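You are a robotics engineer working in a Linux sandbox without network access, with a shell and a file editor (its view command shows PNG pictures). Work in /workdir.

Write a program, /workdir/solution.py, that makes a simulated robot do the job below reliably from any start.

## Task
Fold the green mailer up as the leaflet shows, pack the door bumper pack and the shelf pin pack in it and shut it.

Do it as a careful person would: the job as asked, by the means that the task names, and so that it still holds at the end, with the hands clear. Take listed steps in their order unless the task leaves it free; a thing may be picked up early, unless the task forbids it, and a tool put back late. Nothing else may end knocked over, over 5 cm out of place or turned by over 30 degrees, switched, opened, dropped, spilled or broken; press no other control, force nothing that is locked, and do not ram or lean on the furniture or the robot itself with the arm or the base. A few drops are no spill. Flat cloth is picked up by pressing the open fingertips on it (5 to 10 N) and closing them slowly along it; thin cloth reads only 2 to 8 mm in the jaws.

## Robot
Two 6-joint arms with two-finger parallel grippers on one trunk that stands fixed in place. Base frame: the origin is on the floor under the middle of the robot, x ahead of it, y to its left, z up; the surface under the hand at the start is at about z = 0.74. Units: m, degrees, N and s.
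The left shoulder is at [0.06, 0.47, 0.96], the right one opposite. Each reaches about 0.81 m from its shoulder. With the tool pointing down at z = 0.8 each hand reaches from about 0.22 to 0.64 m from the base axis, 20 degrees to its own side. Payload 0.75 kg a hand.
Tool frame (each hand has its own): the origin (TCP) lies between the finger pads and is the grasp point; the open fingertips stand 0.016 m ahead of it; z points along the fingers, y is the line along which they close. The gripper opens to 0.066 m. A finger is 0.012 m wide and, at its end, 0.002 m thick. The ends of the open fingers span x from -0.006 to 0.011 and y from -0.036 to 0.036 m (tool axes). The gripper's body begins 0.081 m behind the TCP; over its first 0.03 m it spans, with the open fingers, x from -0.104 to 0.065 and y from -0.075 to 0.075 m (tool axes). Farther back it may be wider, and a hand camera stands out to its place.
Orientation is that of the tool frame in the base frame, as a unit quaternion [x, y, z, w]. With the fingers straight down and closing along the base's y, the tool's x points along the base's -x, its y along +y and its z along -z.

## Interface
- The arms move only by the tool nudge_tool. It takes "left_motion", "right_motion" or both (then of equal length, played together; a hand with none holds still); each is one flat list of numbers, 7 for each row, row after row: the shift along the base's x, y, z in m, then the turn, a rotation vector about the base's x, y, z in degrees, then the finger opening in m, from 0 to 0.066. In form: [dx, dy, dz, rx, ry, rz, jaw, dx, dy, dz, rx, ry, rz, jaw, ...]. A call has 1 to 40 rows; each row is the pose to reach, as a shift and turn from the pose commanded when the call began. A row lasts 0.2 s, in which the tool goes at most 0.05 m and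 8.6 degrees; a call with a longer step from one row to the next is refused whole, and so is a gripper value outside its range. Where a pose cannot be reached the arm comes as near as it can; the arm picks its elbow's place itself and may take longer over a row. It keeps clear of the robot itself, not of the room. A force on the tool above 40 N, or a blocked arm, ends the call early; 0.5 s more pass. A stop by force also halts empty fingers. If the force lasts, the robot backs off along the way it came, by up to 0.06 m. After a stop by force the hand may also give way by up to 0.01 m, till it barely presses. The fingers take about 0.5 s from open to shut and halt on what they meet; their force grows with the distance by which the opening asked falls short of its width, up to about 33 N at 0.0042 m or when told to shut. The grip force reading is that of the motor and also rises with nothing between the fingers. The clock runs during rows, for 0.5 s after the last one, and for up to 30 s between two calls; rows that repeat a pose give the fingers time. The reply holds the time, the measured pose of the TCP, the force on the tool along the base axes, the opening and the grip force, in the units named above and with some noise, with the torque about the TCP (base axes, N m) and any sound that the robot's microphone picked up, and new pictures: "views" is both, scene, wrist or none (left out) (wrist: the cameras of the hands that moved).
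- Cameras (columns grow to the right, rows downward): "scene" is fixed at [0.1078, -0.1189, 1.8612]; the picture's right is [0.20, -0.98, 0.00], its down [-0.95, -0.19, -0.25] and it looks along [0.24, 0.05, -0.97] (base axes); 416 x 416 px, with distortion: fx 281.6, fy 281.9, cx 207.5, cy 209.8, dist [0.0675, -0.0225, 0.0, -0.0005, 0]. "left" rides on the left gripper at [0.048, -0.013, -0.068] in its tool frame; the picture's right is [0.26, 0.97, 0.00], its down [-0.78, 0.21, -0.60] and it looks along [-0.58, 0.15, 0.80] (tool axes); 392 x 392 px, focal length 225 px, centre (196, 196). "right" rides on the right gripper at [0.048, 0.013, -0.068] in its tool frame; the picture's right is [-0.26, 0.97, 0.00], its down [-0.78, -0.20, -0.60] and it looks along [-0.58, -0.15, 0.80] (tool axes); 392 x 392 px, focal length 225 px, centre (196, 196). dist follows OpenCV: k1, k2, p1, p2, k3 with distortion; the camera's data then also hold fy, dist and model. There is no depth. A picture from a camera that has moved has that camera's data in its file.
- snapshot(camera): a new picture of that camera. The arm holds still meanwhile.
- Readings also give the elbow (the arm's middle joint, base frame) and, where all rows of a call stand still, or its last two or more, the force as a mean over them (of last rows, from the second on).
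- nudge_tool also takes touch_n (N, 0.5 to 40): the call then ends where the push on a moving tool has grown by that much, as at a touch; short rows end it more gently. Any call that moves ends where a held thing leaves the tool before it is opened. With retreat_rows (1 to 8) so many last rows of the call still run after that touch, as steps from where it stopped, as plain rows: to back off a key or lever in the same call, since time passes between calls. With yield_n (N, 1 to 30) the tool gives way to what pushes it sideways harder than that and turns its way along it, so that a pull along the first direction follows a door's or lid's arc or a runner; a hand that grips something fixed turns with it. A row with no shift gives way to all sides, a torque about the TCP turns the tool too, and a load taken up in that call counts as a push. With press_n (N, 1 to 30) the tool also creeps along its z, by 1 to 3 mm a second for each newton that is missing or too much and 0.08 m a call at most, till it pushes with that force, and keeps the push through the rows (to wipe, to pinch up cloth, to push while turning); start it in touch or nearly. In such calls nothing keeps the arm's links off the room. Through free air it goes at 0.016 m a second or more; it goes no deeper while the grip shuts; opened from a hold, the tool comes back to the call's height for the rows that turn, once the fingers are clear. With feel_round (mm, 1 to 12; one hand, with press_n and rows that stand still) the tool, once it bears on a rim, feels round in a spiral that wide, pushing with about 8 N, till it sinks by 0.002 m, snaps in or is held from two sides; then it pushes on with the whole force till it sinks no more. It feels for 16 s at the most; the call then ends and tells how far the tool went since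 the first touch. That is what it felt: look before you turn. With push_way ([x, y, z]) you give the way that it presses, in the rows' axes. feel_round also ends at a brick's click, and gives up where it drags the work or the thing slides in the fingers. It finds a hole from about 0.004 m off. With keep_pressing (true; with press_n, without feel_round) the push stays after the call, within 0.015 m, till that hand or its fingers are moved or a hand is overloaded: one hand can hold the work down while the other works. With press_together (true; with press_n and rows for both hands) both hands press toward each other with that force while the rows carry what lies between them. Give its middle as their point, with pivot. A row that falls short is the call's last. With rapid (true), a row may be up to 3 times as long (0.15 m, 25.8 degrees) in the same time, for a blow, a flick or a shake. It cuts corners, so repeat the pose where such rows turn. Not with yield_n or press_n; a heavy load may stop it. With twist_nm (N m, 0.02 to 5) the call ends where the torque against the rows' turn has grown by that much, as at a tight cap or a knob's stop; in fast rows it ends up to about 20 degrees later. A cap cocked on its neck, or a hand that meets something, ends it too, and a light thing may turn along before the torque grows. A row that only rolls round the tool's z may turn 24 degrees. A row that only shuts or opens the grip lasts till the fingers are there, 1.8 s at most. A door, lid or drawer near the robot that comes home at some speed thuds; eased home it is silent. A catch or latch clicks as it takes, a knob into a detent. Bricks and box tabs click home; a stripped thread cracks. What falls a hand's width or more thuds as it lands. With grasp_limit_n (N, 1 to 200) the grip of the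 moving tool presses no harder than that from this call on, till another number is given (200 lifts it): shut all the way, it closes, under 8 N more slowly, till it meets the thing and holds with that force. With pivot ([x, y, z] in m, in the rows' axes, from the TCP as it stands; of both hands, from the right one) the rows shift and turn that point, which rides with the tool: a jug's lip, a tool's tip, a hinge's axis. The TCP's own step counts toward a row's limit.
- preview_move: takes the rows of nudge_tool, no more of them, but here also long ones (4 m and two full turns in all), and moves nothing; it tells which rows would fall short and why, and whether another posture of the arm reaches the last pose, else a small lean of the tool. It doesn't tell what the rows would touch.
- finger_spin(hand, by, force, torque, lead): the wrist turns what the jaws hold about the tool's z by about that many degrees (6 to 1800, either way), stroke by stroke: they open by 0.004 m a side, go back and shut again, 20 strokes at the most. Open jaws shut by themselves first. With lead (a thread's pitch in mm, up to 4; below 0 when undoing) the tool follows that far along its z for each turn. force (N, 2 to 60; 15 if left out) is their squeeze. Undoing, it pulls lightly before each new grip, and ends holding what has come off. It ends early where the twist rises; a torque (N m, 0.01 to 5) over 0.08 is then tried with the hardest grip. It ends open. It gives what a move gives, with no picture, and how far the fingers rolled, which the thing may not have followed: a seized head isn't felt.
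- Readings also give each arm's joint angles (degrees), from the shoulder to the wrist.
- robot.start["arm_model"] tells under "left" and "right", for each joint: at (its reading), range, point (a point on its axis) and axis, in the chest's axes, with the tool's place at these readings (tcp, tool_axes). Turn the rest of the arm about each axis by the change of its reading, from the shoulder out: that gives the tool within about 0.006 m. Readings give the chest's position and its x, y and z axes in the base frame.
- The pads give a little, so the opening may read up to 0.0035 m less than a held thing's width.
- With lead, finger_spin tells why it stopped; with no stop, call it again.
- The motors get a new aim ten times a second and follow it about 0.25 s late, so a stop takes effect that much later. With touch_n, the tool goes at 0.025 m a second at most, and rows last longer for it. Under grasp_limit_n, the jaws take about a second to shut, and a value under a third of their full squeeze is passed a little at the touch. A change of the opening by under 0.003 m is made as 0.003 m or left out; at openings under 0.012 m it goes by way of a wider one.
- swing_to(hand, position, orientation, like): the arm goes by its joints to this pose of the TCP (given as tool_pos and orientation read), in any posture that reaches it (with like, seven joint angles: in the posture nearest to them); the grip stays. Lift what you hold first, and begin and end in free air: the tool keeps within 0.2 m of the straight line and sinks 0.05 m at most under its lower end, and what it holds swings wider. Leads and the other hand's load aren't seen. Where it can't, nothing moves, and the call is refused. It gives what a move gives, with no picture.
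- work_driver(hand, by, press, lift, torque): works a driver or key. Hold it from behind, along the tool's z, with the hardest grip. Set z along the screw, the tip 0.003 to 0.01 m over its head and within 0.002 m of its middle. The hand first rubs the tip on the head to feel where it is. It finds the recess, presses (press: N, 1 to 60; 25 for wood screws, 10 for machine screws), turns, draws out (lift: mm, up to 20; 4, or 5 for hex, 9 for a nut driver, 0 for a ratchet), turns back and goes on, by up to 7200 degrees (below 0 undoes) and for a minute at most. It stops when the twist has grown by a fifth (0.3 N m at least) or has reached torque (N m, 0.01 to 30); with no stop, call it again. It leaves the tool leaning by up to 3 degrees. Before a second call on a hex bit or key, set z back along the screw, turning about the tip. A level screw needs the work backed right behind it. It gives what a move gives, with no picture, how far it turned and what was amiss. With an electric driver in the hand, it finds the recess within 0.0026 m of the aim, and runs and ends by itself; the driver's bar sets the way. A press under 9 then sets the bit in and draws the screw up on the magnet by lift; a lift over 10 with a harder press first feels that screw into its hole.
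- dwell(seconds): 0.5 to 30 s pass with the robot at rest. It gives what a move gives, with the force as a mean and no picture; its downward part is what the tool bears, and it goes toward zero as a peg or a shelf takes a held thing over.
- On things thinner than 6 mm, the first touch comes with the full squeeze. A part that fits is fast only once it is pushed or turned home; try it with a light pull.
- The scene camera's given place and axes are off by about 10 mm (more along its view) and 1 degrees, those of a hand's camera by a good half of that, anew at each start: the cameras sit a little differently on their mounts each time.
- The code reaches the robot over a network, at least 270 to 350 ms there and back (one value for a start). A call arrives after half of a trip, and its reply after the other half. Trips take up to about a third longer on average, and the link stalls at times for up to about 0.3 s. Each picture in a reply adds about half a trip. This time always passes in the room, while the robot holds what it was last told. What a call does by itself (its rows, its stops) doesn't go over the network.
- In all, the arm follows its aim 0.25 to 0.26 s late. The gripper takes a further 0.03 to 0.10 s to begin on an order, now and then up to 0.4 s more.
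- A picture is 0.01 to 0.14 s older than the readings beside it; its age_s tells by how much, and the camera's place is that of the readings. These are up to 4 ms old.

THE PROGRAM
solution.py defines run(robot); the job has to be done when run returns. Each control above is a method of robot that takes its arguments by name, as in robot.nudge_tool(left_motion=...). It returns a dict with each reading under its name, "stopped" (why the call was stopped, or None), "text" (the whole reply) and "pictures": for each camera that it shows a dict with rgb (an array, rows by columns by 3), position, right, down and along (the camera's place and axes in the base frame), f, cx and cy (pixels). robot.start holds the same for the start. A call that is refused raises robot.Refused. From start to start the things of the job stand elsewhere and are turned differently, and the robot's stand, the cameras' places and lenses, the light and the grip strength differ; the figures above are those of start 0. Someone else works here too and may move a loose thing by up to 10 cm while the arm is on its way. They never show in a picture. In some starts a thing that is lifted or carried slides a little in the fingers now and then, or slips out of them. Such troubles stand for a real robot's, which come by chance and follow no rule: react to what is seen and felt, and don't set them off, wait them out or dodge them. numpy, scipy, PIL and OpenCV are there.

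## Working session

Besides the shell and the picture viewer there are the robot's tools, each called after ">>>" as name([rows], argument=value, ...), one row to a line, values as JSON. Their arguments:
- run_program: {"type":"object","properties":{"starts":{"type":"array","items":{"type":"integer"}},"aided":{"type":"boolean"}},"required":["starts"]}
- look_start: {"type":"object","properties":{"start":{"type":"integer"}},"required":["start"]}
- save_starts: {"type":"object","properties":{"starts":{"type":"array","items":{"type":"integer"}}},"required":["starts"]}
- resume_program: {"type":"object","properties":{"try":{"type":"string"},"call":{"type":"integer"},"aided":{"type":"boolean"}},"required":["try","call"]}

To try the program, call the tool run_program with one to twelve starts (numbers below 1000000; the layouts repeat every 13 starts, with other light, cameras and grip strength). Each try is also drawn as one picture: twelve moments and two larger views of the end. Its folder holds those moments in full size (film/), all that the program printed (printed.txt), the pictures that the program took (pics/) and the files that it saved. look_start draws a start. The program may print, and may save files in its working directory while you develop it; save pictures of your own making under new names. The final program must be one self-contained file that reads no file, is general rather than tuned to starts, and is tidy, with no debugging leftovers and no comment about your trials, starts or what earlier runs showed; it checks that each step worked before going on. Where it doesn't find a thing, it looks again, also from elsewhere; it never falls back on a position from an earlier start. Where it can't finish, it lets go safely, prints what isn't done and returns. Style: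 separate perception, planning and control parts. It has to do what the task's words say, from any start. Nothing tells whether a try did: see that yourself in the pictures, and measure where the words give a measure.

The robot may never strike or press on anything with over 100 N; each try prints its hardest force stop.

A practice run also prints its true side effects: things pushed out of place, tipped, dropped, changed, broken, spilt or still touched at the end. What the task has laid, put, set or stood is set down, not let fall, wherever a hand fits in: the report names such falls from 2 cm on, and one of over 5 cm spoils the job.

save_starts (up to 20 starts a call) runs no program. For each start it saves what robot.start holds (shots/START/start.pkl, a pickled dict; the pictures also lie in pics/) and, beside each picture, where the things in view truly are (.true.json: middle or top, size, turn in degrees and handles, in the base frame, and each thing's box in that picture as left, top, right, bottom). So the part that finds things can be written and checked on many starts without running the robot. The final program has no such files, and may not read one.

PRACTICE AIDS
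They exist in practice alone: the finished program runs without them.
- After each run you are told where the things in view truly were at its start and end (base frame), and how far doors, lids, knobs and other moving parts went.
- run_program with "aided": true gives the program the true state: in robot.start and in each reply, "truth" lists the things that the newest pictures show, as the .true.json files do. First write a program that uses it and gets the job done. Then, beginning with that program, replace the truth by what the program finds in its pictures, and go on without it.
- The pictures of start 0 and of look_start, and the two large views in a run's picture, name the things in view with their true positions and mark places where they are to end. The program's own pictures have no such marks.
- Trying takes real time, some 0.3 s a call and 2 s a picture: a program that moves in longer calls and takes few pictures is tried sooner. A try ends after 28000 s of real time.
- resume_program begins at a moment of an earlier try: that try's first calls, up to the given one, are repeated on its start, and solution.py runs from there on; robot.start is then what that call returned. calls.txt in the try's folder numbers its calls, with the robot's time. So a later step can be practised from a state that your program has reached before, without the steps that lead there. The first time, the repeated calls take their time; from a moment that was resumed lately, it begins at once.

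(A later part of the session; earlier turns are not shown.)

```bash
cd /workdir; sed -n 270,505p src/g_job.py; cat src/h_run.py
```

```text
                     'back', 'left back ear', 'right back ear')

    def take_wing(self, top):
        """Gets the left wing between the fingers and the other hand on the base. Gives the stages of the way up."""
        hands = self.hands
        if self.mailer['back'] < 7:
            scoop = self.scoop('left', LID_HOLD, 'left wing', 198, -self.mailer.back)
            stages = crank_stages(0, top)
            hands.move({'left': scoop.under(40) + [scoop.bending(scoop.flap.bent(8), 20, 14, 45)] + wing_entry(self.mailer, 'left', stages[0])}, 6)
            hands.withdraw(['right'], 30 * Z)
            self.hold('right', CRANK_HOLD, 75)
        else:
            self.hold('right', CRANK_HOLD)
            stages = crank_stages(self.mailer['back'], top)
            stages[0][1] = self.mailer['lid']
            way = under_wing(self.mailer, 'left', stages[0])
            hands.approach({'left': way[0]}, 90, 0)
            hands.move({'left': way + wing_entry(self.mailer, 'left', stages[0])}, 6)
        self.check_pinch('left')
        return stages

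    def raise_back(self):
        """The lid, held by its wing, cranks the back wall up and over while it stays leaning back itself."""
        hands, top = self.hands, self.top('back')
        self.bring_to(LID_PLACE, 10)
        stages, mailer = self.take_wing(top), self.mailer
        hands.move({'left': [crank(mailer, 'left', *stage) for stage in stages[1:] if stage[0] <= 120]}, 8)
        self.check_pinch('left')
        hands.withdraw(['right'], mailer.way(30, -20, 110))
        self.hold('right', FLAP_HOLD)
        hands.move({'left': [crank(mailer, 'left', *stage) for stage in stages if stage[0] > 120]}, 8)
        hands.dwell(3)
        hands.insist('left', 1)
        hands.dwell(4)
        self.check_pinch('left')
        self.bent['back'] = top
        self.note('held', 'left', HANDS)
        rest = (88, -38, 0, 20)
        hands.move({'left': [wing_pinch(mailer, 'left', *stage, push=share * hands['left'].push) for *stage, share in
                             between([(*stages[-1], 1), (125, -51, 0, 24, 0.6), (*rest, 0)], 7)]}, 10)
        hands.move({'left': [Goal(jaw=40), Goal(), Goal(), wing_pinch(mailer, 'left', *rest, depth=85)]}, 15)
        hands.withdraw(HANDS, 80 * Z)
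        self.mailer = mailer.folded({'back': 86, 'lid': -37, 'left wing': 5, 'left back ear': -25, 'right back ear': -25})

    def ears(self):
        for hand in HANDS:
            names = ['%s %s ear' % (hand, wall) for wall in ('back', 'front')]
            left_open = lambda: [name for name in names if self.mailer[name] < 85.5 and self.top(name) > self.bent.get(name, 0) + 2
                                 or self.mailer[name] < 78]
            self.achieve(lambda: not left_open(), lambda: self.push_ears(hand, left_open()), *names)

    def push_ears(self, hand, names):
        hands = self.hands
        self.bring_to(BOX_PLACE, 9)
        self.hold(OTHER[hand], ASIDE[OTHER[hand]])
        for name in names:
            wall, top = name.split()[1], self.top(name)
            way = ear_way(self.mailer, hand, wall, top)
            hands.approach({hand: way[0]}, 90)
            hands.move({hand: way}, 9)
            hands.dwell(6)
            self.bent[name] = top
            hands.move({hand: [ear_push(self.mailer, hand, wall, *row) for row in between([(top, 1), (88, 0), (60, 0)], 4)]}, 15)
            hands.withdraw([hand], self.mailer.way(SIDE[hand] * 20, 0, 70))
            self.mailer = self.mailer.folded({name: 90})
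        hands.withdraw([OTHER[hand]], 90 * Z)

    def outer_walls(self):
        for hand in HANDS:
            self.achieve(lambda: self.mailer[hand + ' outer'] > 30, lambda: self.raise_side(hand), hand + ' side')

    def raise_side(self, hand):
        hands = self.hands
        self.bring_to(BOX_PLACE, 15)
        scoop = self.scoop(hand, LOCK_HOLD[OTHER[hand]], hand + ' inner', 8, -self.mailer.back)
        way = [scoop.bending(side_folded(self.mailer, hand, outer, over).frame(hand + ' inner'), over / 2, depth, lean)
               for outer, over, depth, lean in between(SIDE_RISE, 5)]
        hands.move({hand: scoop.under(36) + way}, 9)
        hands.dwell(3)
        hands.move({hand: [Goal(way[-4].tip), Goal(way[11].tip, push=0 * Z), Goal(way[10].tip + 25 * scoop.flap.out)]}, 15)
        hands.withdraw(HANDS, 100 * Z)
        self.mailer = side_folded(self.mailer, hand, 46, 16)

    def side(self, hand):
        """The inner wall's tabs click into the base; without a click, a wall that stays down after all tries must do."""
        try:
            self.achieve(lambda: self.mailer.locked(hand) and self.clicks[hand] >= 2, lambda: self.lock_side(hand), hand + ' side')
        except Trouble:
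            if not self.mailer.locked(hand):
                raise
            print('The %s inner wall is down, but only %d of its 2 tabs clicked.' % (hand, self.clicks[hand]))

    def press_ear(self, hand, wall):
        """Bears on an ear's top edge, so that its wall stands upright."""
        self.hands.approach({hand: ear_press(self.mailer, hand, wall, 0, 0)}, 80, 5)
        self.hands.move({hand: [ear_press(self.mailer, hand, wall, *row) for row in between([(0, 0), (0, 3), (1, 6)], 6)]}, 4)

    def straighten(self, hand):
        """Front and back wall sag outward, and their ears then stand too high for the side wall to go over them."""
        ears = [(side, wall) for wall in ('front', 'back') for side in HANDS
                if self.mailer['%s %s ear' % (side, wall)] > 96 and self.mailer.over(side) < 55
                or side != hand and self.mailer[wall] < (88 if wall == 'front' else 82)]
        for side, wall in ears:
            name = '%s %s ear' % (side, wall)
            self.press_ear(side, wall)
            self.hands.dwell(6)
            self.hands.withdraw([side], 110 * Z)
            self.mailer = self.mailer.folded({wall: 90, name: min(self.mailer[name], 91)})
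        if ears:
            self.look()

    def lock_side(self, hand):
        hands, holder = self.hands, OTHER[hand]
        first = not self.mailer.locked(holder)
        self.bring_to(BOX_PLACE, 15)
        if first:
            self.straighten(hand)
        mailer, way = self.mailer, side_way(self.mailer, hand)
        self.hold(holder, LOCK_HOLD[holder])
        hands.approach({hand: Goal(way[0].tip, way[0].axes, way[0].jaw)}, 70, 8)
        hands.move({hand: way}, 8)
        self.note('over', hand, HANDS)
        hands.withdraw([holder], 90 * Z)
        before = hands.clicks - self.clicks[hand] * mailer.locked(hand)
        if first:
            self.mailer = mailer.folded({'back': max(mailer['back'] - 2, 80)})
            self.press_ear(holder, 'back')
        self.squeeze(hand, way[-1])
        if first:
            hands.withdraw([holder], 90 * Z)
        self.seat(hand, 41 if hand + ' inner' in self.bent else 32, before + 2)
        self.clicks[hand], self.bent[hand + ' inner'] = hands.clicks - before, 180
        hands.move({hand: [Goal(push=0 * Z)] + [Goal(jaw=jaw) for jaw in (20, 40, OPEN, OPEN, OPEN)]}, grasp_limit_n=FULL_GRIP)
        hands.withdraw([hand], 100 * Z)
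        self.mailer = mailer.folded({hand + ' outer': 90, hand + ' top': 81, hand + ' inner': 99, 'front': 90.5, 'back': 89})

    def squeeze(self, hand, start):
        """Shuts the fingers on the doubled side wall, till its tabs stand over their slots."""
        hands = self.hands
        for lean in (7, 10, 13):
            hands.move({hand: side_squeeze(self.mailer, hand, start, hands[hand].now()[0][2] + 1, lean)}, 8)
            self.note('shut', hand, HANDS)
            if 6 < hands[hand].opening < 11:
                return
            hands.move({hand: [start, Goal(), Goal()]}, 8)
        raise Trouble('the %s inner wall does not lie against the outer one' % hand)

    def seat(self, hand, force, clicks):
        """Bears down and eases the grip, till the outer finger slides and the inner one takes its wall along."""
        hands = self.hands
        hands.move({hand: [Goal(push=-force * Z)] + [Goal()] * 3})
        for grip in (25, 22, 19, 16, 13, 10):
            height = hands[hand].now()[0][2]
            if hands.clicks >= clicks or height < TABLE + 10:
                return
            hands.move({hand: [Goal(np.r_[hands[hand].aimed()[0][:2], height])] + [Goal()] * 6}, grasp_limit_n=grip)
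            self.note('grip %d' % grip, hand)

    def tuck(self):
        self.achieve(lambda: self.mailer['tuck'] > 60, self.bend_tuck, 'lid')

    def bend_tuck(self):
        hands = self.hands
        self.bring_to(BOX_PLACE, 15)
        self.hold('right', LOCK_HOLD['right'])
        mailer, start, top = self.mailer, self.mailer['tuck'], self.top('tuck')
        hands.approach({'left': tuck_pinch(mailer, 'left', start, -20, 44)}, 70, 0)
        hands.move({'left': [tuck_pinch(mailer, 'left', start), Goal(jaw=0)] + [Goal()] * 4}, 10)
        self.check_pinch('left')
        hands.move({'left': [tuck_pinch(mailer, 'left', angle) for angle in np.r_[start:top:4.8, top]]})
        hands.dwell(6)
        self.bent['tuck'], rest = top, 0.59 * top
        hands.move({'left': [tuck_pinch(mailer, 'left', rest + 25), tuck_pinch(mailer, 'left', rest), Goal(jaw=24), Goal(), Goal(),
                             tuck_pinch(mailer, 'left', rest, -75)]}, 15)
        hands.withdraw(HANDS, 90 * Z)
        self.mailer = mailer.folded({'tuck': rest})

    def wings(self):
        names = {hand: hand + ' wing' for hand in HANDS}
        open_wings = lambda: [hand for hand, name in names.items() if self.mailer[name] < (84 if self.bent.get(name, 0) < 170 else 72)]
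        self.achieve(lambda: not open_wings(), lambda: self.bend_wing(open_wings()[0]), *names.values(), tries=7)

    def bend_wing(self, hand):
        hands, name = self.hands, hand + ' wing'
        self.bring_to(BOX_PLACE, 15)
        self.hold(OTHER[hand], WING_HOLD[OTHER[hand]])
        mailer, top = self.mailer, self.top(name)
        way = [wing_push(mailer, hand, angle) for angle in np.r_[min(mailer[name], 70) - 35:min(top, 166):8, min(top, 166)]]
        hands.approach({hand: way[0].shifted(35 * SIDE[hand] * mailer.right)}, 80, 0)
        hands.move({hand: way}, 8)
        if top > 168:
            hands.move({hand: [Goal(way[-1].tip - 4 * mailer.frame('lid').normal, jaw=0, push=0 * Z)] + [Goal()] * 7}, 8, grasp_limit_n=18)
        hands.dwell(6)
        self.bent[name] = top
        self.note('held', hand)
        hands.move({hand: [wing_push(mailer, hand, angle, play=4) for angle in np.arange(min(top, 160) - 10, 65, -15)]}, 10, grasp_limit_n=FULL_GRIP)
        hands.withdraw([hand], 75 * SIDE[hand] * mailer.right)
        hands.withdraw(HANDS, 90 * Z)
        self.mailer = mailer.folded({name: 85})

    def shut(self):
        def is_shut():
            if self.mailer['lid'] > 80:
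                self.hands.dwell(10)
                self.look('lid')
            return self.mailer['lid'] > 83
        self.achieve(is_shut, self.close_lid, 'lid')

    def close_lid(self):
        """The hand tips the lid forward, pinches the tuck flap in behind the front wall and presses the lid home."""
        hands = self.hands
        self.bring_to(PACKING_PLACE, 20)
        mailer = self.mailer
        lid, tuck = mailer['lid'], mailer['tuck']
        grip = lambda *stages: [corner_grip(mailer, 'left', *row) for row in between(stages, 8)]
        if lid < 5:
            hands.press({'right': wall_press(mailer)}, 10)
        first = corner_grip(mailer, 'left', lid - 3, tuck, 12, 20)
        hands.approach({'left': first.shifted(-70 * mailer.right * (lid < 5))}, 50, 0)
        hands.move({'left': [first] + grip((lid - 3, tuck, 12), (max(lid + 4, 10), tuck, 3)) + [Goal(push=-6 * Z)]}, 8)
        if lid < 5:
            hands.withdraw(['right'], mailer.way(110, -10, 70))
        hands.travel({'right': viewing('right', mailer.at(40, 0, 80), mailer.way(1, -0.1, 0.9), 230)})
        lid = max(lid + 4, 10)
        stages = [(lid, tuck, 0), (max(lid, 35), 100, 0), (max(lid, 54), 118, 0), (max(lid, 70), 118, 0)]
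        for pair in zip(stages, stages[1:]):
            hands.move({'left': grip(*pair)}, 8)
            self.note('lid', 'left', ['right'])
        hands.move({'left': grip(stages[-1], (72, 112, 25)) + [lid_press(mailer, 'left', angle) for angle in range(74, 91, 2)]}, 8)
        self.note('lid', 'left', ['right'])
        hands.move({'left': [Goal(push=-12 * Z)]}, 8)
        hands.dwell(6)
        hands.withdraw(['left'], 90 * Z)
        self.mailer = mailer.folded({'lid': 90, 'tuck': 90})


def run(robot):
    job = Job(robot)
    steps = job.steps()
    for number, (_, step) in enumerate(steps):
        try:
            step()
        except Trouble as trouble:
            with suppress(Trouble):
                job.let_go()
            print('Stopped, as %s. Not done: %s.' % (trouble, '; '.join(name for name, _ in steps[number:])))
            return
    print('The mailer is folded, packed and shut.')
```

```bash
cd /workdir; cat src/d_see.py
```

```text
# ======================================================================= perception

def square(size):
    return np.ones((size, size), np.uint8)


class Camera:
    """A pinhole camera: its place, its axes (right, down, along) as columns, and its lens."""

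    def __init__(self, place, axes, focal, centre):
        self.place, self.axes, self.focal, self.centre = place, axes, focal, centre

    def moved(self, pivot, rotation, shift):
        return Camera(pivot + rotation @ (self.place - pivot) + shift, rotation @ self.axes, self.focal, self.centre)

    def pixels(self, points):
        """Picture coordinates, counted from the picture's corner."""
        local = (points - self.place) @ self.axes
        return local[..., :2] / np.maximum(local[..., 2:], 1.0) * self.focal + self.centre

    def on_level(self, pixels, height):
        rays = np.c_[(pixels - self.centre) / self.focal, np.ones(len(pixels))] @ self.axes.T
        return self.place + rays * (height - self.place[2]) / np.minimum(rays[:, 2:], -1e-3)

    def fill(self, canvas, points, colour):
        """Paints the convex figure that these points span; what is too near is cut off."""
        depth = (points - self.place) @ self.axes[:, 2] - 10
        if depth.min() < 0:
            near, far = depth < 0, depth >= 0
            share = depth[far, None] / (depth[far, None] - depth[near])
            cuts = points[far, None] + share[..., None] * (points[near] - points[far, None])
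            points = np.r_[points[far], cuts.reshape(-1, 3)]
        if len(points) > 2:
            spots = self.pixels(points) * len(canvas) / (2 * self.centre[1]) - 0.5
            cv2.fillConvexPoly(canvas, cv2.convexHull(np.round(16 * spots).astype(np.int32)), colour, shift=4)


def card_share(rgb, greenness):
    """How much of each pixel is card. `greenness` (0 on the table, 1 on card) is blind to shade but favours the
    brighter side of an edge, so along edges the share comes from the green excess of the pixels around."""
    red, green, blue = np.moveaxis(cv2.GaussianBlur(rgb.astype(np.float32), (0, 0), 0.5), 2, 0)
    excess, smooth = green - np.maximum(red, blue), cv2.GaussianBlur(greenness, (0, 0), 0.7)
    sure, bare = (smooth > 0.6).astype(np.float32), (smooth < 0.25).astype(np.float32)
    nearby = lambda image: cv2.GaussianBlur(image, (0, 0), 1.8)
    high, low = (nearby(excess * mask) / (nearby(mask) + 1e-6) for mask in (sure, bare))
    share = np.clip((excess - low) / np.maximum(high - low, 5), 0, 1)
    edge = (nearby(sure) > 0.02) & (nearby(bare) > 0.02)
    return np.maximum(np.clip((greenness - 0.2) / 0.6, 0, 1), share * edge).astype(np.float32)


class View:
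    """A picture of a hand's camera, or of the scene camera, sorted into card, packs and the robot's own dark parts."""

    def __init__(self, picture, hand=None, q=None):
        self.hand, self.q = hand, q
        axes = Rotation.from_matrix(np.c_[picture['right'], picture['down'], picture['along']]).as_matrix()
        self.as_read = Camera(1000 * np.array(picture['position']), axes, picture['f'],
                              np.array([picture['cx'], picture['cy']], float))
        red, green, blue = np.moveaxis(np.log(picture['rgb'].astype(np.float32) + 6), 2, 0)
        tint = green - np.maximum(red, blue)
        smooth, light = cv2.GaussianBlur(tint, (0, 0), 1.2), np.maximum(red, green)
        bright = light > np.percentile(light, 95) - 0.75
        card = np.percentile(np.r_[smooth[bright & (smooth > 0.15)], [0.25] * 200], 35)
        table = np.median(np.r_[smooth[bright & (smooth < 0.05)], [-0.07] * 200])
        pale = np.percentile(np.r_[light[smooth > 0.15], [np.percentile(light, 95) - 0.3] * 200], 85)
        self.card = card_share(picture['rgb'], (tint - table) / (card - table))
        warmth = cv2.GaussianBlur(np.minimum(red, green) - blue, (0, 0), 0.8)
        wood = np.median(np.r_[warmth[bright & (smooth < 0.05)], [0.2] * 200])
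        self.packs = {'door bumper pack': (warmth < min(wood, 0.2) - 0.5) & (blue > green),
                      'shelf pin pack': (warmth > wood + 0.45) & (np.abs(red - green - 0.05 + table) < 0.2)}
        robot = ((light < pale - 0.3) & (smooth < 0.75 * card)).astype(np.uint8)
        hidden = robot | np.any(list(self.packs.values()), 0)
        self.clear = 1 - cv2.dilate(cv2.morphologyEx(hidden, cv2.MORPH_OPEN, square(5)), square(7)).astype(np.float32)

    def camera(self, calibration):
        """The camera where it truly was."""
        (tcp, axes), (tip, true_axes) = forward(self.hand, self.q), calibration.tip(self.q)
        camera = self.as_read.moved(tcp, true_axes @ axes.T, tip - TCP_TO_TIP * true_axes[:, 2] - tcp)
        return camera.moved(camera.place, turn(true_axes @ calibration.tilt), true_axes @ calibration.mount)


def beside_fingers(views):
    """The part of a camera's picture that the open fingers leave free, from views of many places."""
    fingers = (np.mean([view.clear for view in views], 0) < 0.55).astype(np.uint8)
    return 1 - cv2.morphologyEx(fingers, cv2.MORPH_OPEN, square(9)).astype(np.float32)


def far_to_near(corners, normals, eye):
    """An order of the panels in which none hides a later one."""
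    middles = np.array([points.mean(0) for points in corners])
    toward = normals * np.sign(((eye - middles) * normals).sum(1))[:, None]
    heights = [points @ toward.T - (middles * toward).sum(1) for points in corners]
    lowest, highest = np.array([h.min(0) for h in heights]), np.array([h.max(0) for h in heights])
    hides, left, order = np.minimum(-lowest.T, highest), list(range(len(corners))), []
    while left:
        order.append(left.pop(int(np.maximum(hides[np.ix_(left, left)] - 1, 0).sum(1).argmin())))
    return order


def paint_mailer(canvas, camera, mailer):
    """Paints the mailer as the camera should see it: its faces white, its cut edges black."""
    names = [name for name in PANELS if not mailer.covered(name)]
    corners = [mailer.corners(name) for name in names]
    normals = np.array([mailer.pose(name)[0][:, 2] for name in names])
    for i in far_to_near(corners, normals, camera.place):
        name, points = names[i], corners[i]
        lift = normals[i] * np.sign((camera.place - points[0]) @ normals[i]) * CARD / 2
        camera.fill(canvas, np.r_[points + lift, points - lift], 255)
        if len(CUT_SIDES[name]):
            rim = points[CUT_SIDES[name]]
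            facing = np.cross(rim[:, 1] - rim[:, 0], normals[i])
            facing *= np.sign(((rim[:, 0] - points.mean(0)) * facing).sum(1))[:, None]
            for side in rim[((camera.place - rim[:, 0]) * facing).sum(1) > 0]:
                camera.fill(canvas, np.r_[side + lift, side - lift], 0)
            camera.fill(canvas, points + lift, 255)
        for slot, hand in SLOTS if name == 'base' else ():
            if not mailer.locked(hand):
                camera.fill(canvas, slot @ mailer.pose(name)[0].T + mailer.pose(name)[1] + lift, 0)


class Match:
    """Compares what was seen in some pictures with paintings of a model."""

    def __init__(self, seen, weights, paint):
        self.seen, self.weights, self.paint = seen, weights, paint
        self.shrunk = {}

    def gap(self, model, shrink, blur):
        """Blurred difference between painting and pictures, at a `shrink`th of their size."""
        size = len(self.seen[0]) // shrink
        small = lambda image: cv2.resize(image, (size, size), interpolation=cv2.INTER_AREA)
        if shrink not in self.shrunk:
            self.shrunk[shrink] = [(small(s * w), small(w)) for s, w in zip(self.seen, self.weights)]
        gaps = []
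        for i, (seen, weight) in enumerate(self.shrunk[shrink]):
            canvas = np.zeros((3 * size, 3 * size), np.uint8)
            self.paint(canvas, i, model)
            gaps.append(cv2.GaussianBlur(small(canvas) * weight / 255 - seen, (0, 0), blur).ravel())
        return np.concatenate(gaps) * shrink

    def cost(self, model, shrink=2):
        """About how many pixels differ."""
        return shrink * float(np.abs(self.gap(model, shrink, 0.8)).sum())

    def refine(self, build, values, steps, spread, stages=((4, 2.0), (2, 1.5), (2, 0.8), (1, 1.0))):
        """Gauss-Newton from coarse to fine, on the numbers from which `build` makes the model. `steps` move an edge
        by a pixel or so; `spread` is how far each number may lie from its first value. Gives the model and how much
        the pictures tell about the numbers."""
        first, values, prior = np.array(values, float), np.array(values, float), np.diag(np.asarray(spread) ** -2.0)
        for shrink, blur in stages:
            gap_at, reach = lambda v: self.gap(build(v), shrink, blur), np.asarray(steps) * shrink * blur
            slopes = np.array([(gap_at(values + e) - gap_at(values - e)) / np.float32(2 * e.sum()) for e in np.diag(reach)])
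            told, gap = slopes @ slopes.T / 4, gap_at(values)
            for _ in range(6):
                change = -np.linalg.solve(told + prior, slopes @ gap / 4 + prior @ (values - first))
                change /= max(1, np.abs(change / reach).max() / 2.5)
                trial = gap_at(values + change)
                if trial @ trial > gap @ gap:
                    break
                values, gap = values + change, trial
                if np.abs(change / reach).max() < 0.05:
                    break
        return build(values), told


def card_match(views, paint):
    return Match([view.card for view in views], [view.clear for view in views], paint)


def mailer_match(views, calibrations):
    cameras = [view.camera(calibrations[view.hand]) for view in views]
    return card_match(views, lambda canvas, i, mailer: paint_mailer(canvas, cameras[i], mailer))


def find_blank(views, calibrations):
    """Rough place of the flat blank: slides and turns its outline over a plan of the table."""
    cell, corner, size = 6.0, np.array([-100.0, -600.0]), 200
    grid = np.dstack([*(corner[:, None, None] + cell * np.mgrid[:size, :size]), np.full((size, size), TABLE)])
    votes, count = np.zeros((size, size), np.float32), 0.5
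    for view in views:
        camera = view.camera(calibrations[view.hand])
        spots = camera.pixels(grid).astype(np.float32)
        clear = cv2.remap(view.clear, spots, None, cv2.INTER_LINEAR)
        votes, count = votes + clear * (2 * cv2.remap(view.card, spots, None, cv2.INTER_LINEAR) - 1), count + clear
    best = []
    for yaw in range(-180, 180, 4):
        stencil, flat = np.zeros((111, 111), np.float32), Mailer(0, 0, yaw)
        for name in PANELS:
            cv2.fillConvexPoly(stencil, np.round(flat.corners(name)[:, 1::-1] / cell + 55).astype(np.int32), 1)
        score = cv2.filter2D(votes / count, -1, stencil, borderType=cv2.BORDER_CONSTANT) / stencil.sum()
        best.append((score.max(), *(corner + cell * np.array(np.unravel_index(score.argmax(), score.shape))), yaw))
    return Mailer(*max(best)[1:]) if max(best)[0] > 0.35 else None


def shapes(part):
    """The ways in which a part of the mailer may stand, each as the angles of its creases."""
    hand, kind = part.split()[0], part.split()[-1]
    if kind == 'side':
        raised = [(outer, outer / 3) for outer in range(0, 91, 10)]
        return [side_angles(hand, *pair) for pair in [*raised, *product(range(30, 81, 10), (75, 95, 115)), (90, 180)]]
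    spans = {'back': {'back': range(0, 101, 10), 'lid': range(-45, 16, 15)},
             'lid': {'lid': range(-45, 91, 9), 'tuck': range(0, 106, 15)},
             'ear': {part: range(-40, 121, 10)}}.get(kind, {part: range(0, 111, 10)})
    return [dict(zip(spans, angles)) for angles in product(*spans.values())]


def track(views, calibrations, mailer, choices=(), drift=15.0):
    """Fits the mailer's place and its bent creases to the views. Each of the `choices` lists shapes of one part, of
    which the best is taken first. Gives the mailer and the share of the card in view that it does not explain."""
    match = mailer_match(views, calibrations)
    loose = {name for choice in choices for name in choice[0] if not name.endswith(('top', 'inner'))}
    for stages in (((8, 2.0), (4, 2.0))[drift < 8:], ((4, 1.5), (4, 0.8)), ((4, 0.8), (2, 1.0), (1, 1.0))):
        for choice in choices:
            mailer = min([mailer] + [mailer.folded(angles) for angles in choice], key=match.cost)
        names = [name for name in CREASES if (name in loose or mailer[name]) and not mailer.fixed(name)]
        names = names if stages[-1][1] < 2 else []
        mailer, _ = match.refine(
            lambda v, rest=mailer: rest.placed(*v[:3]).folded(dict(zip(names, v[3:]))),
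            [*mailer.place, *(mailer[name] for name in names)],
            [1, 1, 0.4, *(0.4 if name in ('back', 'lid') else 1 for name in names)],
            [drift, drift, drift / 2, *(20 if name in loose else 4 for name in names)], stages)
    return mailer, match.cost(mailer) / (1 + sum((view.card * view.clear).sum() for view in views))


def search(views, calibrations, mailer):
    """Rough place of a mailer that has been pushed away."""
    match, shifts = mailer_match(views, calibrations), range(-120, 121, 30)
    return min((mailer.placed(*(mailer.place + change)) for change in product(shifts, shifts, range(-40, 41, 20))),
               key=lambda guess: match.cost(guess, 8))


def pack_blobs(name, view):
    """Outlines of the patches that have the colour of that pack, the largest first."""
    mask = cv2.morphologyEx(view.packs[name].astype(np.uint8), cv2.MORPH_CLOSE, square(5))
    blobs = cv2.findContours(cv2.morphologyEx(mask, cv2.MORPH_OPEN, square(3)), cv2.RETR_EXTERNAL, cv2.CHAIN_APPROX_SIMPLE)[0]
    return sorted(map(cv2.convexHull, blobs), key=cv2.contourArea, reverse=True)


def glimpse(name, views):
    """Rough place on the table of as much of the pack as one of the views shows; None if none does."""
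    for view in views:
        for blob in pack_blobs(name, view):
            outline = view.as_read.on_level(blob[:, 0] + 0.5, TABLE + 12)[:, :2].astype(np.float32)
            x, y = cv2.minAreaRect(outline)[0]
            if 300 < cv2.contourArea(outline) < 16000 and 160 < x < 720 and abs(y) < 680:
                return np.array([x, y, TABLE])
    return None


def find_pack(name, views, calibrations, floor=TABLE):
    """The pack of that name as it lies on a level, from the views that show it best; None if none does."""
    found, (length, width, height) = [], Pack.SIZES[name]
    for view in views:
        for blob in pack_blobs(name, view)[:1]:
            camera = view.camera(calibrations[view.hand])
            outline = camera.on_level(blob[:, 0] + 0.5, floor + height * 0.7)[:, :2].astype(np.float32)
            share = cv2.contourArea(outline) / (length * width)
            if 0.45 < share < 2.4 and cv2.contourArea(blob) > 150:
                seen = cv2.fillConvexPoly(np.zeros_like(view.card), blob, 1)
                found.append((cv2.contourArea(blob) * min(share, 1) ** 3, cv2.minAreaRect(outline)[0], camera, seen,
                              np.maximum(view.clear, cv2.dilate(seen, square(9)))))
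    if not found:
        return None
    _, middles, cameras, seen, weights = zip(*sorted(found, key=lambda item: -item[0])[:2])
    match = Match(seen, weights, lambda canvas, i, pack: cameras[i].fill(canvas, pack.corners(), 255))
    build = lambda values: Pack(name, *values, floor)
    start = min(((*middles[0], yaw) for yaw in range(0, 180, 12)), key=lambda values: match.cost(build(values)))
    return match.refine(build, start, [1, 1, 2], [30, 30, 30])[0]


class Sighting:
    """The camera's pose against the flat blank in one view, and how well that view fixes it."""

    def __init__(self, view, calibration, mailer, rough):
        self.view, self.mailer, start = view, mailer, view.camera(calibration)
        green = np.argwhere(view.card * view.clear > 0.5)[::20, ::-1]
        self.pivot = np.median(start.on_level(np.r_[green, [start.centre]], TABLE), axis=0)
        placed = lambda values: start.moved(self.pivot, about(values[:3], 1), values[3:])
        match = card_match([view], lambda canvas, _, camera: paint_mailer(canvas, camera, mailer))
        stages = ((8, 2.0), (8, 1.0), (4, 1.5), (4, 0.8), (2, 1.0)) if rough else ((2, 1.0), (1, 1.0), (1, 0.8))
        self.camera, told = match.refine(placed, np.zeros(6), [1.2, 1.2, 0.5, 1, 1, 2.5], [3, 3, 6, 30, 30, 12], stages)
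        doubt = np.linalg.inv(told + 1e-4 * np.eye(6)) + np.diag([0.08, 0.08, 0.05, 0.3, 0.3, 0.3]) ** 2
        self.scale = np.linalg.cholesky(np.linalg.inv(doubt)).T

    def miss(self, calibration, mailer):
        """How far off this view is, in units of its doubt, with the arm so and the blank there."""
        camera = self.view.camera(calibration).moved(
            mailer.at(), about(Z, self.mailer.yaw - mailer.yaw), self.mailer.at() - mailer.at())
        spin = turn_between(self.camera.axes, camera.axes)
        shift = camera.place - self.camera.moved(self.pivot, turn(spin), 0).place
        return self.scale @ np.r_[np.degrees(spin), shift]


def calibrate(views, mailer):
    """Finds the errors of both arms and cameras, and the flat blank's place, from many views of it. Also gives how
    far each view disagrees, in units of its doubt."""
    spread = np.array([0.7, 0.5, 0.7, 2, 2, 2, 4, 4, 3, 4, 4, 9, 0.5, 0.5, 0.5])
    values = np.r_[np.zeros(30), mailer.place]
    unpack = lambda v: ({hand: Calibration(hand, v[15 * i:15 * i + 15]) for i, hand in enumerate(HANDS)},
                        Mailer(*v[30:]))
    for rough in (True, False):
        calibrations, mailer = unpack(values)
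        sightings = [Sighting(view, calibrations[view.hand], mailer, rough) for view in views]

        def misses(v):
            arms, blank_now = unpack(v)
            return np.concatenate([s.miss(arms[s.view.hand], blank_now) for s in sightings] + [v[:30] / np.tile(spread, 2)])
        for loss in ('soft_l1', 'cauchy'):
            values = least_squares(misses, values, loss=loss, f_scale=2.0, max_nfev=25).x
    return (*unpack(values), np.linalg.norm(misses(values)[:-30].reshape(-1, 6), axis=1))
```

```bash
cd /workdir; cat dev/h.py; cat dev/build.py; cat dev/e24.py; cat dev/tr.py; cat dev/ed.py
```

```text
# ---- development harness
import pickle as _pk, builtins as _bi, traceback as _tb, base64 as _b64, zlib as _zl
np.set_printoptions(precision=1, suppress=True, linewidth=200)
TN = lambda n: n + ' wall' if n.split()[-1] in ('front', 'back', 'outer', 'inner') else n.replace('tuck', 'tuck flap').replace('top', 'wall top').replace('wing', 'lid wing')
AB = lambda n: ''.join(w[0] for w in n.split()) if ' ' in n else n
_out, _log, _T, _ck = [], [], {}, {}
def print(*a, **k): _out.append(' '.join(str(x) for x in a))
def _truth(r): return {t['name'].replace('green mailer ', ''): t for t in r.get('truth') or []}
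def _fmt(m, names=CREASES):
    if m['left top'] > 60 and m['right top'] > 60 and getattr(_job, 'quiet', 0): names = [n for n in names if n.split()[-1] not in ('ear', 'outer', 'inner')]
    return '@%.0f %.0f %.1f ' % (m.x, m.y, m.yaw) + ' '.join(('%s=%.1f' if n.split()[-1] in ('top', 'inner', 'outer') and m[n] > 60 else '%s=%.0f') % (AB(n), m[n]) for n in names if abs(m[n]) > 1.5)
class _Spy:
    def __init__(s, robot):
        s._r = robot; s.start = robot.start; s.Refused = robot.Refused; s.n = 0; s.dry = getattr(robot, 'dry', None) is True; s.fresh = {}
        _log.append(('start', {}, robot.start, 0)); _T.update(_truth(robot.start))
    def __getattr__(s, n):
        f = getattr(s._r, n)
        def g(**kw):
            if n != 'snapshot' and '_job' in globals() and not s.dry: _ck['c%d' % s.n] = _pk.dumps(_save(_job))
            r = f(**kw); s.n += 1; _log.append((n, kw, r, s.n)); T = _truth(r); _T.update(T); s.fresh.update(T)
            for w in ('click', 'thud', 'crack', 'tear', 'snap', 'crunch'):
                if n != 'snapshot' and w in r.get('text', ''): i = r['text'].index(w); print('   sound', s.n, r['text'][max(i - 25, 0):i + 30].replace('\n', ' ')); break
            return r
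        return g
def _true_mailer(m, T):
    if 'green mailer' not in _T: return m
    t = _T['green mailer']; m = m.placed(1e3 * t['centre'][0], 1e3 * t['centre'][1], t['yaw']).folded({n: T[TN(n)]['now'] for n in CREASES if TN(n) in T})
    ks = [n for n in ('front', 'back', 'left outer', 'right outer') if TN(n) in T]
    if ks: m = m.placed(*least_squares(lambda p: np.r_[np.concatenate([m.placed(*p).frame(n).origin[:2] - 1e3 * np.array(T[TN(n)]['pivot'][:2]) for n in ks]), p[0] - m.x, p[1] - m.y, p[2] - m.yaw], [m.x, m.y, m.yaw]).x)
    a, b = getattr(_job, 'gauge', ((0, 0, 0), (0, 0, 0))); p = about(Z, b[2] - a[2])[:2, :2] @ (m.x - a[0], m.y - a[1])
    return m.placed(p[0] + b[0], p[1] + b[1], m.yaw + b[2] - a[2])
def _note(s, tag, hand=None, cams=None):
    r = s.hands.robot
    if r.dry: return
    r.fresh = {}
    for c in cams or ([hand] if hand else ['scene']): r.snapshot(camera=c)
    m = _true_mailer(s.mailer, r.fresh) if _T else s.mailer; M = np.array([m.right, m.back, Z]); tilt = r.fresh.get('green mailer', {}).get('tilt')
    print(r.n, tag, _fmt(m, [n for n in CREASES if TN(n) in r.fresh]), 'TILT%d' % tilt if tilt else '', *([] if hand is None else ['| miss', M @ s.hands[hand].miss(), 'F', M @ s.hands[hand].force, 'op %.1f' % s.hands[hand].opening]))
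Job.note = _note
_track = track; _looks = []
def track(views, cals, mailer, *a, **k):
    r = _job.hands.robot
    if r.dry: return mailer, 0.1
    _looks.append(dict(n=r.n, nv=len(views), m=(mailer.x, mailer.y, mailer.yaw, mailer.angles), a=a, k=k, cal={h: c.values for h, c in cals.items()}, q=[v.q for v in views]))
    if _T:
        t = _true_mailer(mailer, _T); _looks[-1]['true'] = (t.x, t.y, t.yaw, t.angles)
    if TRUE_EYES and _T:
        print(r.n, 'TRUE', _fmt(t)); return t, 0.1
    m, d = _track(views, cals, mailer, *a, **k)
    if _T: print(r.n, 'S%d' % len(views), _fmt(m), '| mf%.2f' % d, 'e%.1f %.1f %.1f' % (m.x - t.x, m.y - t.y, m.yaw - t.yaw), ' '.join('%s%+.0f' % (AB(n), m[n] - t[n]) for n in CREASES if abs(m[n] - t[n]) > (1.5 if n in ('front', 'back') else 3.5)))
    else: print(r.n, 'S%d' % len(views), _fmt(m), '| mf%.2f' % d)
    return m, d
_find_pack = find_pack
def find_pack(name, views, cals, *a, **k):
    p = _find_pack(name, views, cals, *a, **k); t = _T.get(name)
    if t and len(views) < 3: print(_job.hands.robot.n, 'PACK', name[:5], 'true', np.round(1e3 * np.array(t['centre'])), t['yaw'], t.get('tilt'), 'seen', p and (np.round(p.foot[:2]), round(p.yaw)))
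    return p
def _save(j):
    S = {h: {**j.hands[h].__dict__, 'calibration': j.hands[h].calibration.values} for h in HANDS}; m = j.mailer
    return dict(n=j.hands.robot.n, S=S, m=m and (m.x, m.y, m.yaw, m.angles), P={k: p and (*p.foot[:2], p.yaw, p.foot[2]) for k, p in j.packs.items()}, T=dict(_T), clicks=j.hands.clicks,
                X={k: v for k, v in j.__dict__.items() if k not in ('hands', 'mailer', 'packs', 'unhidden')})
def _load(j, c):
    for h in HANDS: j.hands[h].__dict__.update(c['S'][h]); j.hands[h].calibration = Calibration(h, c['S'][h]['calibration'])
    j.mailer = c['m'] and Mailer(*c['m']); j.packs = {k: p and Pack(PACK_OF[k], *p) for k, p in c['P'].items()}; j.hands.clicks = c['clicks']; j.unhidden = c['U']; j.hands.robot.n = c['n']; _T.update(c['T']); j.__dict__.update(c['X'])
def run(robot):
    global _job
    spy = _Spy(robot); c = CHECKPOINT and _pk.loads(_zl.decompress(_b64.b64decode(CHECKPOINT)))
    if c and 'left_tool_pos' not in spy.start:
        spy.start = dict(spy.start)
        for h in HANDS: spy.start.update({h + '_joint angles': np.insert(np.degrees(c['S'][h]['q']), 2, 0), h + '_tool_pos': forward(h, c['S'][h]['q'])[0] / 1e3, h + '_wrist_force': [0, 0, 0], h + '_opening': 0})
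    try:
        j = _job = Job(spy)
        if c: _load(j, c)
        if spy.dry: robot.attach(j)
        steps = j.steps(); i = FIRST
        for i, (name, step) in list(enumerate(steps))[FIRST:LAST + 1]:
            _ck[i] = _pk.dumps(_save(j)); print('== step', i, name, 'call', spy.n, 't %.0f' % j.hands.reply.get('time', 0))
            j.quiet = i > 8; step()
            if i == 0 and _T and not spy.dry: t = _true_mailer(j.mailer, _truth(spy.start)); j.gauge = (t.x, t.y, t.yaw), (j.mailer.x, j.mailer.y, j.mailer.yaw)
            if i == 0 and not spy.dry: print('cal', *[j.hands[h].calibration.values for h in HANDS], 'scatter', j.scatter, _fmt(j.mailer), [(p.foot[:2], round(p.yaw)) for p in j.packs.values() if p])
        _ck[i + 1] = _pk.dumps(_save(j)); print('== end call', spy.n, 't %.0f' % j.hands.reply.get('time', 0))
    except BaseException:
        t = _tb.format_exc(); print(" < ".join(l.strip().split("line ")[-1] for l in t.splitlines() if l.strip().startswith("File"))[-300:], t.splitlines()[-1])
    finally:
        if not spy.dry:
            _ck['fingers'] = _job.unhidden; _pk.dump(_log, open('log.pkl', 'wb')); _pk.dump(_ck, open('ck.pkl', 'wb')); _pk.dump(_looks, open('looks.pkl', 'wb')); open('out.txt', 'w').write('\n'.join(_out) + '\n')
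# build.py FIRST LAST [run folder with checkpoint] [true] [x=extra.py]
import sys,glob,pickle,zlib,base64
a=sys.argv[1:]; first,last=int(a[0]),int(a[1]); run=next((x for x in a[2:] if x[0].isdigit()),None); ck=None
if run:
    run=glob.glob('/workdir/runs/%s*'%run)[0]; CK=pickle.load(open(run+'/ck.pkl','rb')); raw=pickle.dumps({**pickle.loads(CK[next((x for x in a[2:] if x[0]=='c' and x[1:].isdigit()),first)]),'U':CK['fingers']}); ck=base64.b64encode(zlib.compress(raw)).decode(); print('resume',run.split('/')[-1],'call',pickle.loads(raw)['n'])
src=''.join(open(f).read() for f in sorted(glob.glob('/workdir/src/[a-g]_*.py')))
ex=''.join(open(x[2:]).read() for x in a if x.startswith('x='))
open('/workdir/solution.py','w').write(src+'\nFIRST, LAST, TRUE_EYES, CHECKPOINT = %r\n'%((first,last,'true' in a,ck),)+open('/workdir/dev/h.py').read()+ex)

DEEP, LEAN = 53, 7
def _st(s, tag, h):
    r = s.hands.robot
    if r.dry: return
    hr = s.hands.reply; r.fresh = {}; r.snapshot(camera=h); T = r.fresh; m = s.mailer; M = np.array([m.right, m.back, Z])
    print(r.n, tag, [T.get(TN(h + ' ' + n), {}).get('now') for n in ('outer', 'top', 'inner')], 'tilt', T.get('green mailer', {}).get('tilt'), 'tip', M @ (s.hands[h].now()[0] - m.at()), 'F', M @ s.hands[h].force, 'op %.1f' % s.hands[h].opening, 'grip', hr[h + '_grip_force'], hr.get('heard', ''))
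def _exp(s):
    hands, h, m = s.hands, 'right', s.mailer
    _st(s, 'begin', h)
    way = [straddle(m, h, *row) for row in between([(87, 148, 48, 2), (88, 156, DEEP, -LEAN / 2)], 3)]
    hands.move({h: way}, 4); _st(s, 'deep', h)
    start = way[-1]; shut = straddle(m, h, 90, 180, DEEP - 5, -LEAN, 8); end = np.r_[shut.tip[:2], hands[h].now()[0][2] + 1]
    hands.move({h: [Goal(start.tip + share * (end - start.tip), shut.axes, start.jaw + share * (8 - start.jaw), 0 * Z) for share in np.linspace(0.2, 1, 5)] + [Goal(end, jaw=0)] * 5}, 8); _st(s, 'shut', h)
    if LEAN: hands.move({h: [Goal(axes=straddle(m, h, 90, 180, 40, 0, 8).axes), Goal(), Goal()]}); _st(s, 'upright', h)
    hands.withdraw(['left'], 90 * Z)
    hands.move({h: [Goal(push=-32 * Z)] + [Goal()] * 3}); _st(s, 'push', h)
    for limit in (25, 22, 19, 16, 13, 10):
        if hands.clicks > 1: break
        tip = hands[h].aimed()[0]; tip[2] = hands[h].now()[0][2]
        hands.move({h: [Goal(tip)] + [Goal()] * 6}, grasp_limit_n=limit); _st(s, 'grip %d' % limit, h)
Job.steps = lambda s: [('x', lambda: _exp(s))] * 20
# tr.py RUN hand from to : true tip and force after each call, in the mailer frame
import sys
exec(open('/workdir/dev/chk.py').read())
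run=glob.glob('/workdir/runs/%s*'%sys.argv[1])[0]; L=pickle.load(open(run+'/log.pkl','rb')); K=pickle.load(open(run+'/looks.pkl','rb')); CK=pickle.load(open(run+'/ck.pkl','rb'))
a,b=int(sys.argv[3]),int(sys.argv[4]); k=min(K,key=lambda k:abs(k['n']-a)); m=Mailer(*k.get('true',k['m'])); M=np.array([m.right,m.back,Z])
for n,kw,r,i in L:
    if a<=i<=b and n!='snapshot':
        o=[i,n[:5],len(next(iter(kw.values())))//7 if n=='nudge_tool' else '']
        for h in ([sys.argv[2]] if sys.argv[2] in HANDS else HANDS):
            c=Calibration(h,k['cal'][h]); t,R=c.tip(read_joints(r,h)); o+=[h[0],M@(t-m.at()),'F',M@r[h+'_wrist_force'],'op %.1f'%(1e3*r[h+'_opening'])]
            if 'c%d'%i in CK: S=pickle.loads(CK['c%d'%i])['S'][h]; o+=['aim',M@(c.tip(S['aim'])[0]-m.at())]
        print(' '.join(' '.join(map(str,o)).split()))
def sub(f, a, b, n=1):
    f='/workdir/'+f; s=open(f).read(); assert s.count(a)>=1, (f,a); open(f,'w').write(s.replace(a,b) if n==0 else s.replace(a,b,n))
def cut(f, a, b, new):
    f='/workdir/'+f; s=open(f).read(); i=s.index(a); j=s.index(b,i+1) if b else len(s); open(f,'w').write(s[:i]+new+s[j:])
A,B,C,D,P,F,G='src/a_head.py src/b_arm.py src/c_mailer.py src/d_see.py src/e_plan.py src/f_ctl.py src/g_job.py'.split()
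```

```bash
cd /workdir; for s in 21 22 23 24 33; do echo "--- $s"; python3 dev/o.py 054_start$s 12 12 n=12 w=170; done; echo; python3 dev/o.py 054_start27 7 7 n=40 w=170
```

```text
--- 21
# 054_start21
== 12 c458
471 lid @352 -12 -84.7 front=90 lid=38 tuck=101 lt=80.6 lw=103 rt=80.6 rw=87 | miss [ 1.3 -5.6 -5.2] F [2.4 0.9 2.7] op 49.5
474 lid @359 -12 -86.4 lid=56 tuck=104 | miss [ 1.3 -1.5 1 ] F [-0.2 0.2 3 ] op 39.5
476 lid @363 -13 -86.9 lid=70 tuck=93 rw=89 | miss [ 2.4 -1.3 3.7] F [ 1.3 -1.4 2 ] op 39.3
478 lid @361 -11 -86.1 lid=85 tuck=62 | miss [0.9 1.8 6.1] F [-1.2 -1 7.5] op 64.5
484 S2 @357 -11 -85.6 front=90 back=89 lid=56 tuck=57 lw=104 rw=85 | mf0.08 e-1.5 1.3 -0.3 back-2 rw-4
491 lid @367 -12 -88.3 lid=68 tuck=71 | miss [-2.1 -4.4 -6.6] F [ 4.2 1 -0.2] op 48.8
493 lid @373 -13 -90.8 | miss [-2.5 -4.6 -6.7] F [ 3.6 2.1 -0.9] op 40.0
495 lid @373 -13 -90.8 lid=77 | miss [-2.4 -3.2 -6.2] F [0.8 0 1.9] op 40.0
...
621 S2 @467 -26 -98.4 | mf0.08 e-2.7 1.5 -0.0 back-2 tuck-4
1795, in run < 1685, in shut < 1239, in achieve <run_path>.Trouble: it did not work in 4 tries
--- 22
# 054_start22
== 12 c509
522 lid @355 -9 -84.7 lid=36 tuck=107 lt=81.0 lw=91 rt=80.6 rw=103 | miss [ 0.5 -3.9 -4.3] F [1.6 0.6 2.8] op 47.4
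525 lid @361 -9 -85.8 front=90 lid=54 tuck=109 | miss [ 1.7 -1.7 1.2] F [ 0.3 -0.1 3.5] op 39.4
527 lid @364 -11 -86.7 lid=62 tuck=104 | miss [ 3.8 2 11.7] F [-3.9 -1.8 12.2] op 40.6
529 lid @363 -9 -86.3 lid=85 tuck=63 | miss [0.1 2.2 5.5] F [-1.6 0.5 4.9] op 65.0
535 S2 @360 -9 -86.2 front=90 back=89 lid=55 tuck=59 lw=92 rt=81.0 rw=105 | mf0.06 e-1.0 0.2 -0.6 back-2
542 lid @371 -10 -88.9 lid=67 tuck=72 | miss [-1.4 -4.1 -7.8] F [ 3.7 1.3 -2.1] op 48.0
544 lid @378 -10 -91.3 | miss [-1.6 -3.6 -7.5] F [ 3.1 2.4 -0.7] op 39.0
546 lid @378 -10 -91.7 lid=77 | miss [-2.3 -1.3 -7.3] F [-0.4 0.2 1.9] op 39.0
...
741 S2 @580 -17 -90.3 | mf0.12 e11.4 4.6 -5.5 back-2 lid+5 tuck-10 lw+12 rw+5
1795, in run < 1685, in shut < 1239, in achieve <run_path>.Trouble: it did not work in 4 tries
--- 23
# 054_start23
== 12 c488
501 lid @353 -11 -85.1 front=90 lid=38 tuck=102 lt=80.6 lw=103 rt=81.0 rw=103 | miss [ 0.1 -5.2 -5.7] F [2.6 1.5 2.4] op 48.8
503 lid @355 -11 -86.3 back=91 lid=59 tuck=111 | miss [ 0.9 -5.9 -6.9] F [-0.3 -0.9 4.1] op 40.0
505 lid @359 -10 -87.2 lid=74 tuck=101 | miss [-1.6 -4.1 -6.5] F [ 0.9 -1.6 2.9] op 39.6
507 lid @356 -9 -86.2 lid=91 tuck=89 | miss [-3.6 2.5 -4 ] F [-3.2 -0.4 9.6] op 64.4
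513 S2 @355 -9 -86.2 front=90 back=89 lid=96 tuck=86 lw=104 rw=105 | mf0.20 e-0.8 0.6 0.0 back-2 lid+5 rfe+5
513 S2 @355 -9 -86.2 | mf0.20 e-0.8 0.6 0.0 back-2 lid+5 rfe+5
516 S2 @355 -9 -86.3 | mf0.20 e-1.0 0.2 -0.1 back-2 lid+4 rfe+5
516 S2 @355 -9 -86.3 | mf0.20 e-1.0 0.2 -0.1 back-2 lid+4 rfe+5
...
529 S2 @355 -10 -86.2 | mf0.25 e-1.2 -0.3 -0.0 back-2 lid+7 rfe+5
== end call 529 t 1667
--- 24
# 054_start24
== 12 c482
495 lid @354 -8 -85.9 front=90 back=91 lid=37 tuck=110 lt=80.4 lw=91 rt=81.7 rw=87 | miss [ 0.5 -4.5 -4.1] F [1 1 2.6] op 47.1
497 lid @356 -7 -87.9 lid=60 tuck=115 | miss [-0.3 -6 -5.9] F [ 1.2 -2.2 5.3] op 41.4
499 lid @359 -7 -88.7 lid=75 tuck=106 rw=89 | miss [-1 -3.7 -5.9] F [ 0.6 -0.5 3.2] op 41.4
501 lid @349 -2 -85.8 lid=91 tuck=89 | miss [-2.6 2 -0.2] F [-4.2 -1.6 14 ] op 65.7
507 S2 @347 -2 -85.1 front=90 back=89 lid=95 tuck=103 lw=90 rw=83 | mf0.13 e-2.4 -0.4 0.5 back-2 lid+4 tuck+15 rw-6
511 S2 @347 -2 -85.1 tuck=90 | mf0.13 e-2.4 -0.4 0.5 back-2 lid+4 rw-6
== end call 511 t 1545
--- 33
# 054_start33
== 12 c471
484 lid @353 -10 -84.4 front=90 lid=38 tuck=103 lt=80.2 lw=103 rt=81.1 rw=87 | miss [ 0.8 -4.2 -4.1] F [3.4 1 2.1] op 50.0
486 lid @356 -9 -85.9 back=91 lid=59 tuck=113 | miss [ 1.2 -4.8 -4.7] F [ 1.2 -1.4 3.6] op 40.8
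488 lid @358 -8 -86.4 lid=75 tuck=105 rw=89 | miss [-0.4 -3 -6.5] F [ 0.5 -1.2 2.9] op 40.8
490 lid @346 -6 -84.5 lid=91 tuck=89 | miss [-2 1.5 -0.7] F [-4.4 -1.6 11.7] op 66.0
496 S2 @345 -5 -84.3 front=90 back=89 lid=91 tuck=106 lw=103 rw=83 | mf0.13 e-1.9 1.0 0.1 back-2 tuck+17 rw-6
500 S2 @345 -6 -84.3 | mf0.12 e-1.9 0.6 0.0 back-2 tuck+17 rw-6
== end call 500 t 1572

# 054_start27
== 7 c256
271 S2 @365 83 -89.9 front=92 back=81 lid=-33 lfe=89 lbe=88 lo=48 lt=4 li=5 lw=10 rfe=95 rbe=91 ro=47 rt=9 ri=9 | mf0.04 e-1.1 1.2 -0.2
282 over @366 81 -89.9 front=91 back=83 lid=-35 lfe=88 lbe=88 lo=47 lt=5 rfe=92 rbe=91 ro=89.6 rt=70.6 ri=86.3 | miss [1.6 3.5 2.4] F [ 6.7 -3.5 2.2] op 29.9
290 shut @363 84 -89.8 back=91 li=6 lw=7 rt=60.6 ri=119.0 | miss [-0.1 -0.5 -0.4] F [-6.5 2.9 -2.7] op 8.3
294 grip 25 @362 83 -89.8 rt=66.2 ri=113.7 | miss [ 1 -0.4 -0.4] F [-0.5 -0.9 28.1] op 8.3
296 grip 22 @362 83 -89.8 rt=68.5 ri=111.5 | miss [ 1 -0.6 -0.5] F [ 3.5 -1.3 29.7] op 8.3
298 grip 19 @362 81 -89.9 rfe=90 | miss [ 2.5 -2.6 -11.7] F [-0.6 1 20 ] op 8.6
303 S2 @362 89 -90.0 rfe=91 rbe=87 ro=53 rt=42 ri=40 | mf0.04 e-0.2 4.0 -0.0
312 S2 @361 89 -89.6 rfe=88 | mf0.04 e-0.4 1.0 0.1
322 over @363 88 -89.7 back=83 rbe=89 rt=57 ri=101.2 | miss [2.4 2.4 1.1] F [ 6.1 -3 1.6] op 29.6
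330 shut @361 90 -89.7 back=91 lbe=91 rt=60.1 ri=119.5 | miss [-0.2 -0.4 -0.8] F [-5.6 3.4 -1.1] op 8.1
334 grip 25 @360 90 -89.7 lbe=88 rt=68.9 ri=111.1 | miss [ 0.5 -0.5 -0.8] F [ 0.1 0.5 37.8] op 8.3
Backing off, as a move was cut short: stopped in row 3 (right hand): the force on the tool passed its limit at 40 N (the readings are from after the stop); the commanded 
347 S2 @359 98 -90.6 rt=51 ri=58 | mf0.03 e-0.8 0.7 0.2
357 S2 @362 78 -90.9 front=89 rbe=84 | mf0.04 e-0.7 0.9 -0.1
366 S2 @362 78 -90.7 rt=46 ri=62.3 | mf0.04 e-0.9 0.8 -0.0 rbe-5
376 over @363 78 -90.8 front=89 back=89 lo=45 rbe=111 rt=13 ri=107.2 | miss [-9.8 1.3 29.7] F [ 17 -10.8 28.5] op 46.0
384 shut @360 81 -91.0 back=91 rbe=90 rt=58 ri=121.0 | miss [-1.6 -1.1 -1.7] F [-4.5 3.4 -1.6] op 8.1
388 grip 25 @359 79 -90.7 rt=66.1 ri=113.8 | miss [-0.2 -1.4 -0.8] F [ 1.7 -0.7 36.2] op 8.3
390 grip 22 @359 79 -90.7 rt=69.4 ri=110.6 | miss [-0.3 -1.4 -1 ] F [ 2.6 -0.9 36 ] op 8.3
392 grip 19 @358 77 -90.9 rt=67.7 ri=112.3 | miss [ 2.4 -4.3 -12.6] F [-1.8 2.2 28.1] op 8.8
397 S2 @360 84 -91.3 ri=57 | mf0.04 e-0.3 4.4 -0.1 back-2 rbe-5
406 S2 @360 85 -91.1 lo=45 | mf0.04 e-0.6 0.9 -0.1 rbe-5
416 over @360 84 -91.1 rfe=115 rbe=116 ro=91.1 rt=13 ri=104.1 | miss [-10.3 2.4 30.8] F [ 20.7 -12.6 29.7] op 46.8
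424 shut @360 87 -90.5 rbe=90 rt=58 ri=121.0 | miss [-1.6 -1.2 -1.1] F [-7.5 2.3 -0.2] op 8.1
428 grip 25 @361 85 -90.5 rt=65.1 ri=114.8 | miss [ 0.4 0.2 -1.3] F [ 4 -3 34.8] op 8.3
430 grip 22 @362 85 -90.7 rfe=90 rt=68.7 ri=111.3 | miss [ 0.4 0.1 -2.7] F [-0.2 0.8 35.6] op 8.3
432 grip 19 @361 84 -90.9 | miss [ 2.7 -2.7 -12.1] F [-5.4 3.7 31.3] op 8.6
437 S2 @362 92 -91.3 rt=40 ri=41 | mf0.04 e0.2 5.2 -0.2 back-2 rbe-6
1795, in run < 1223, in <lambda> < 1565, in side < 1239, in achieve <run_path>.Trouble: it did not work in 4 tries
```

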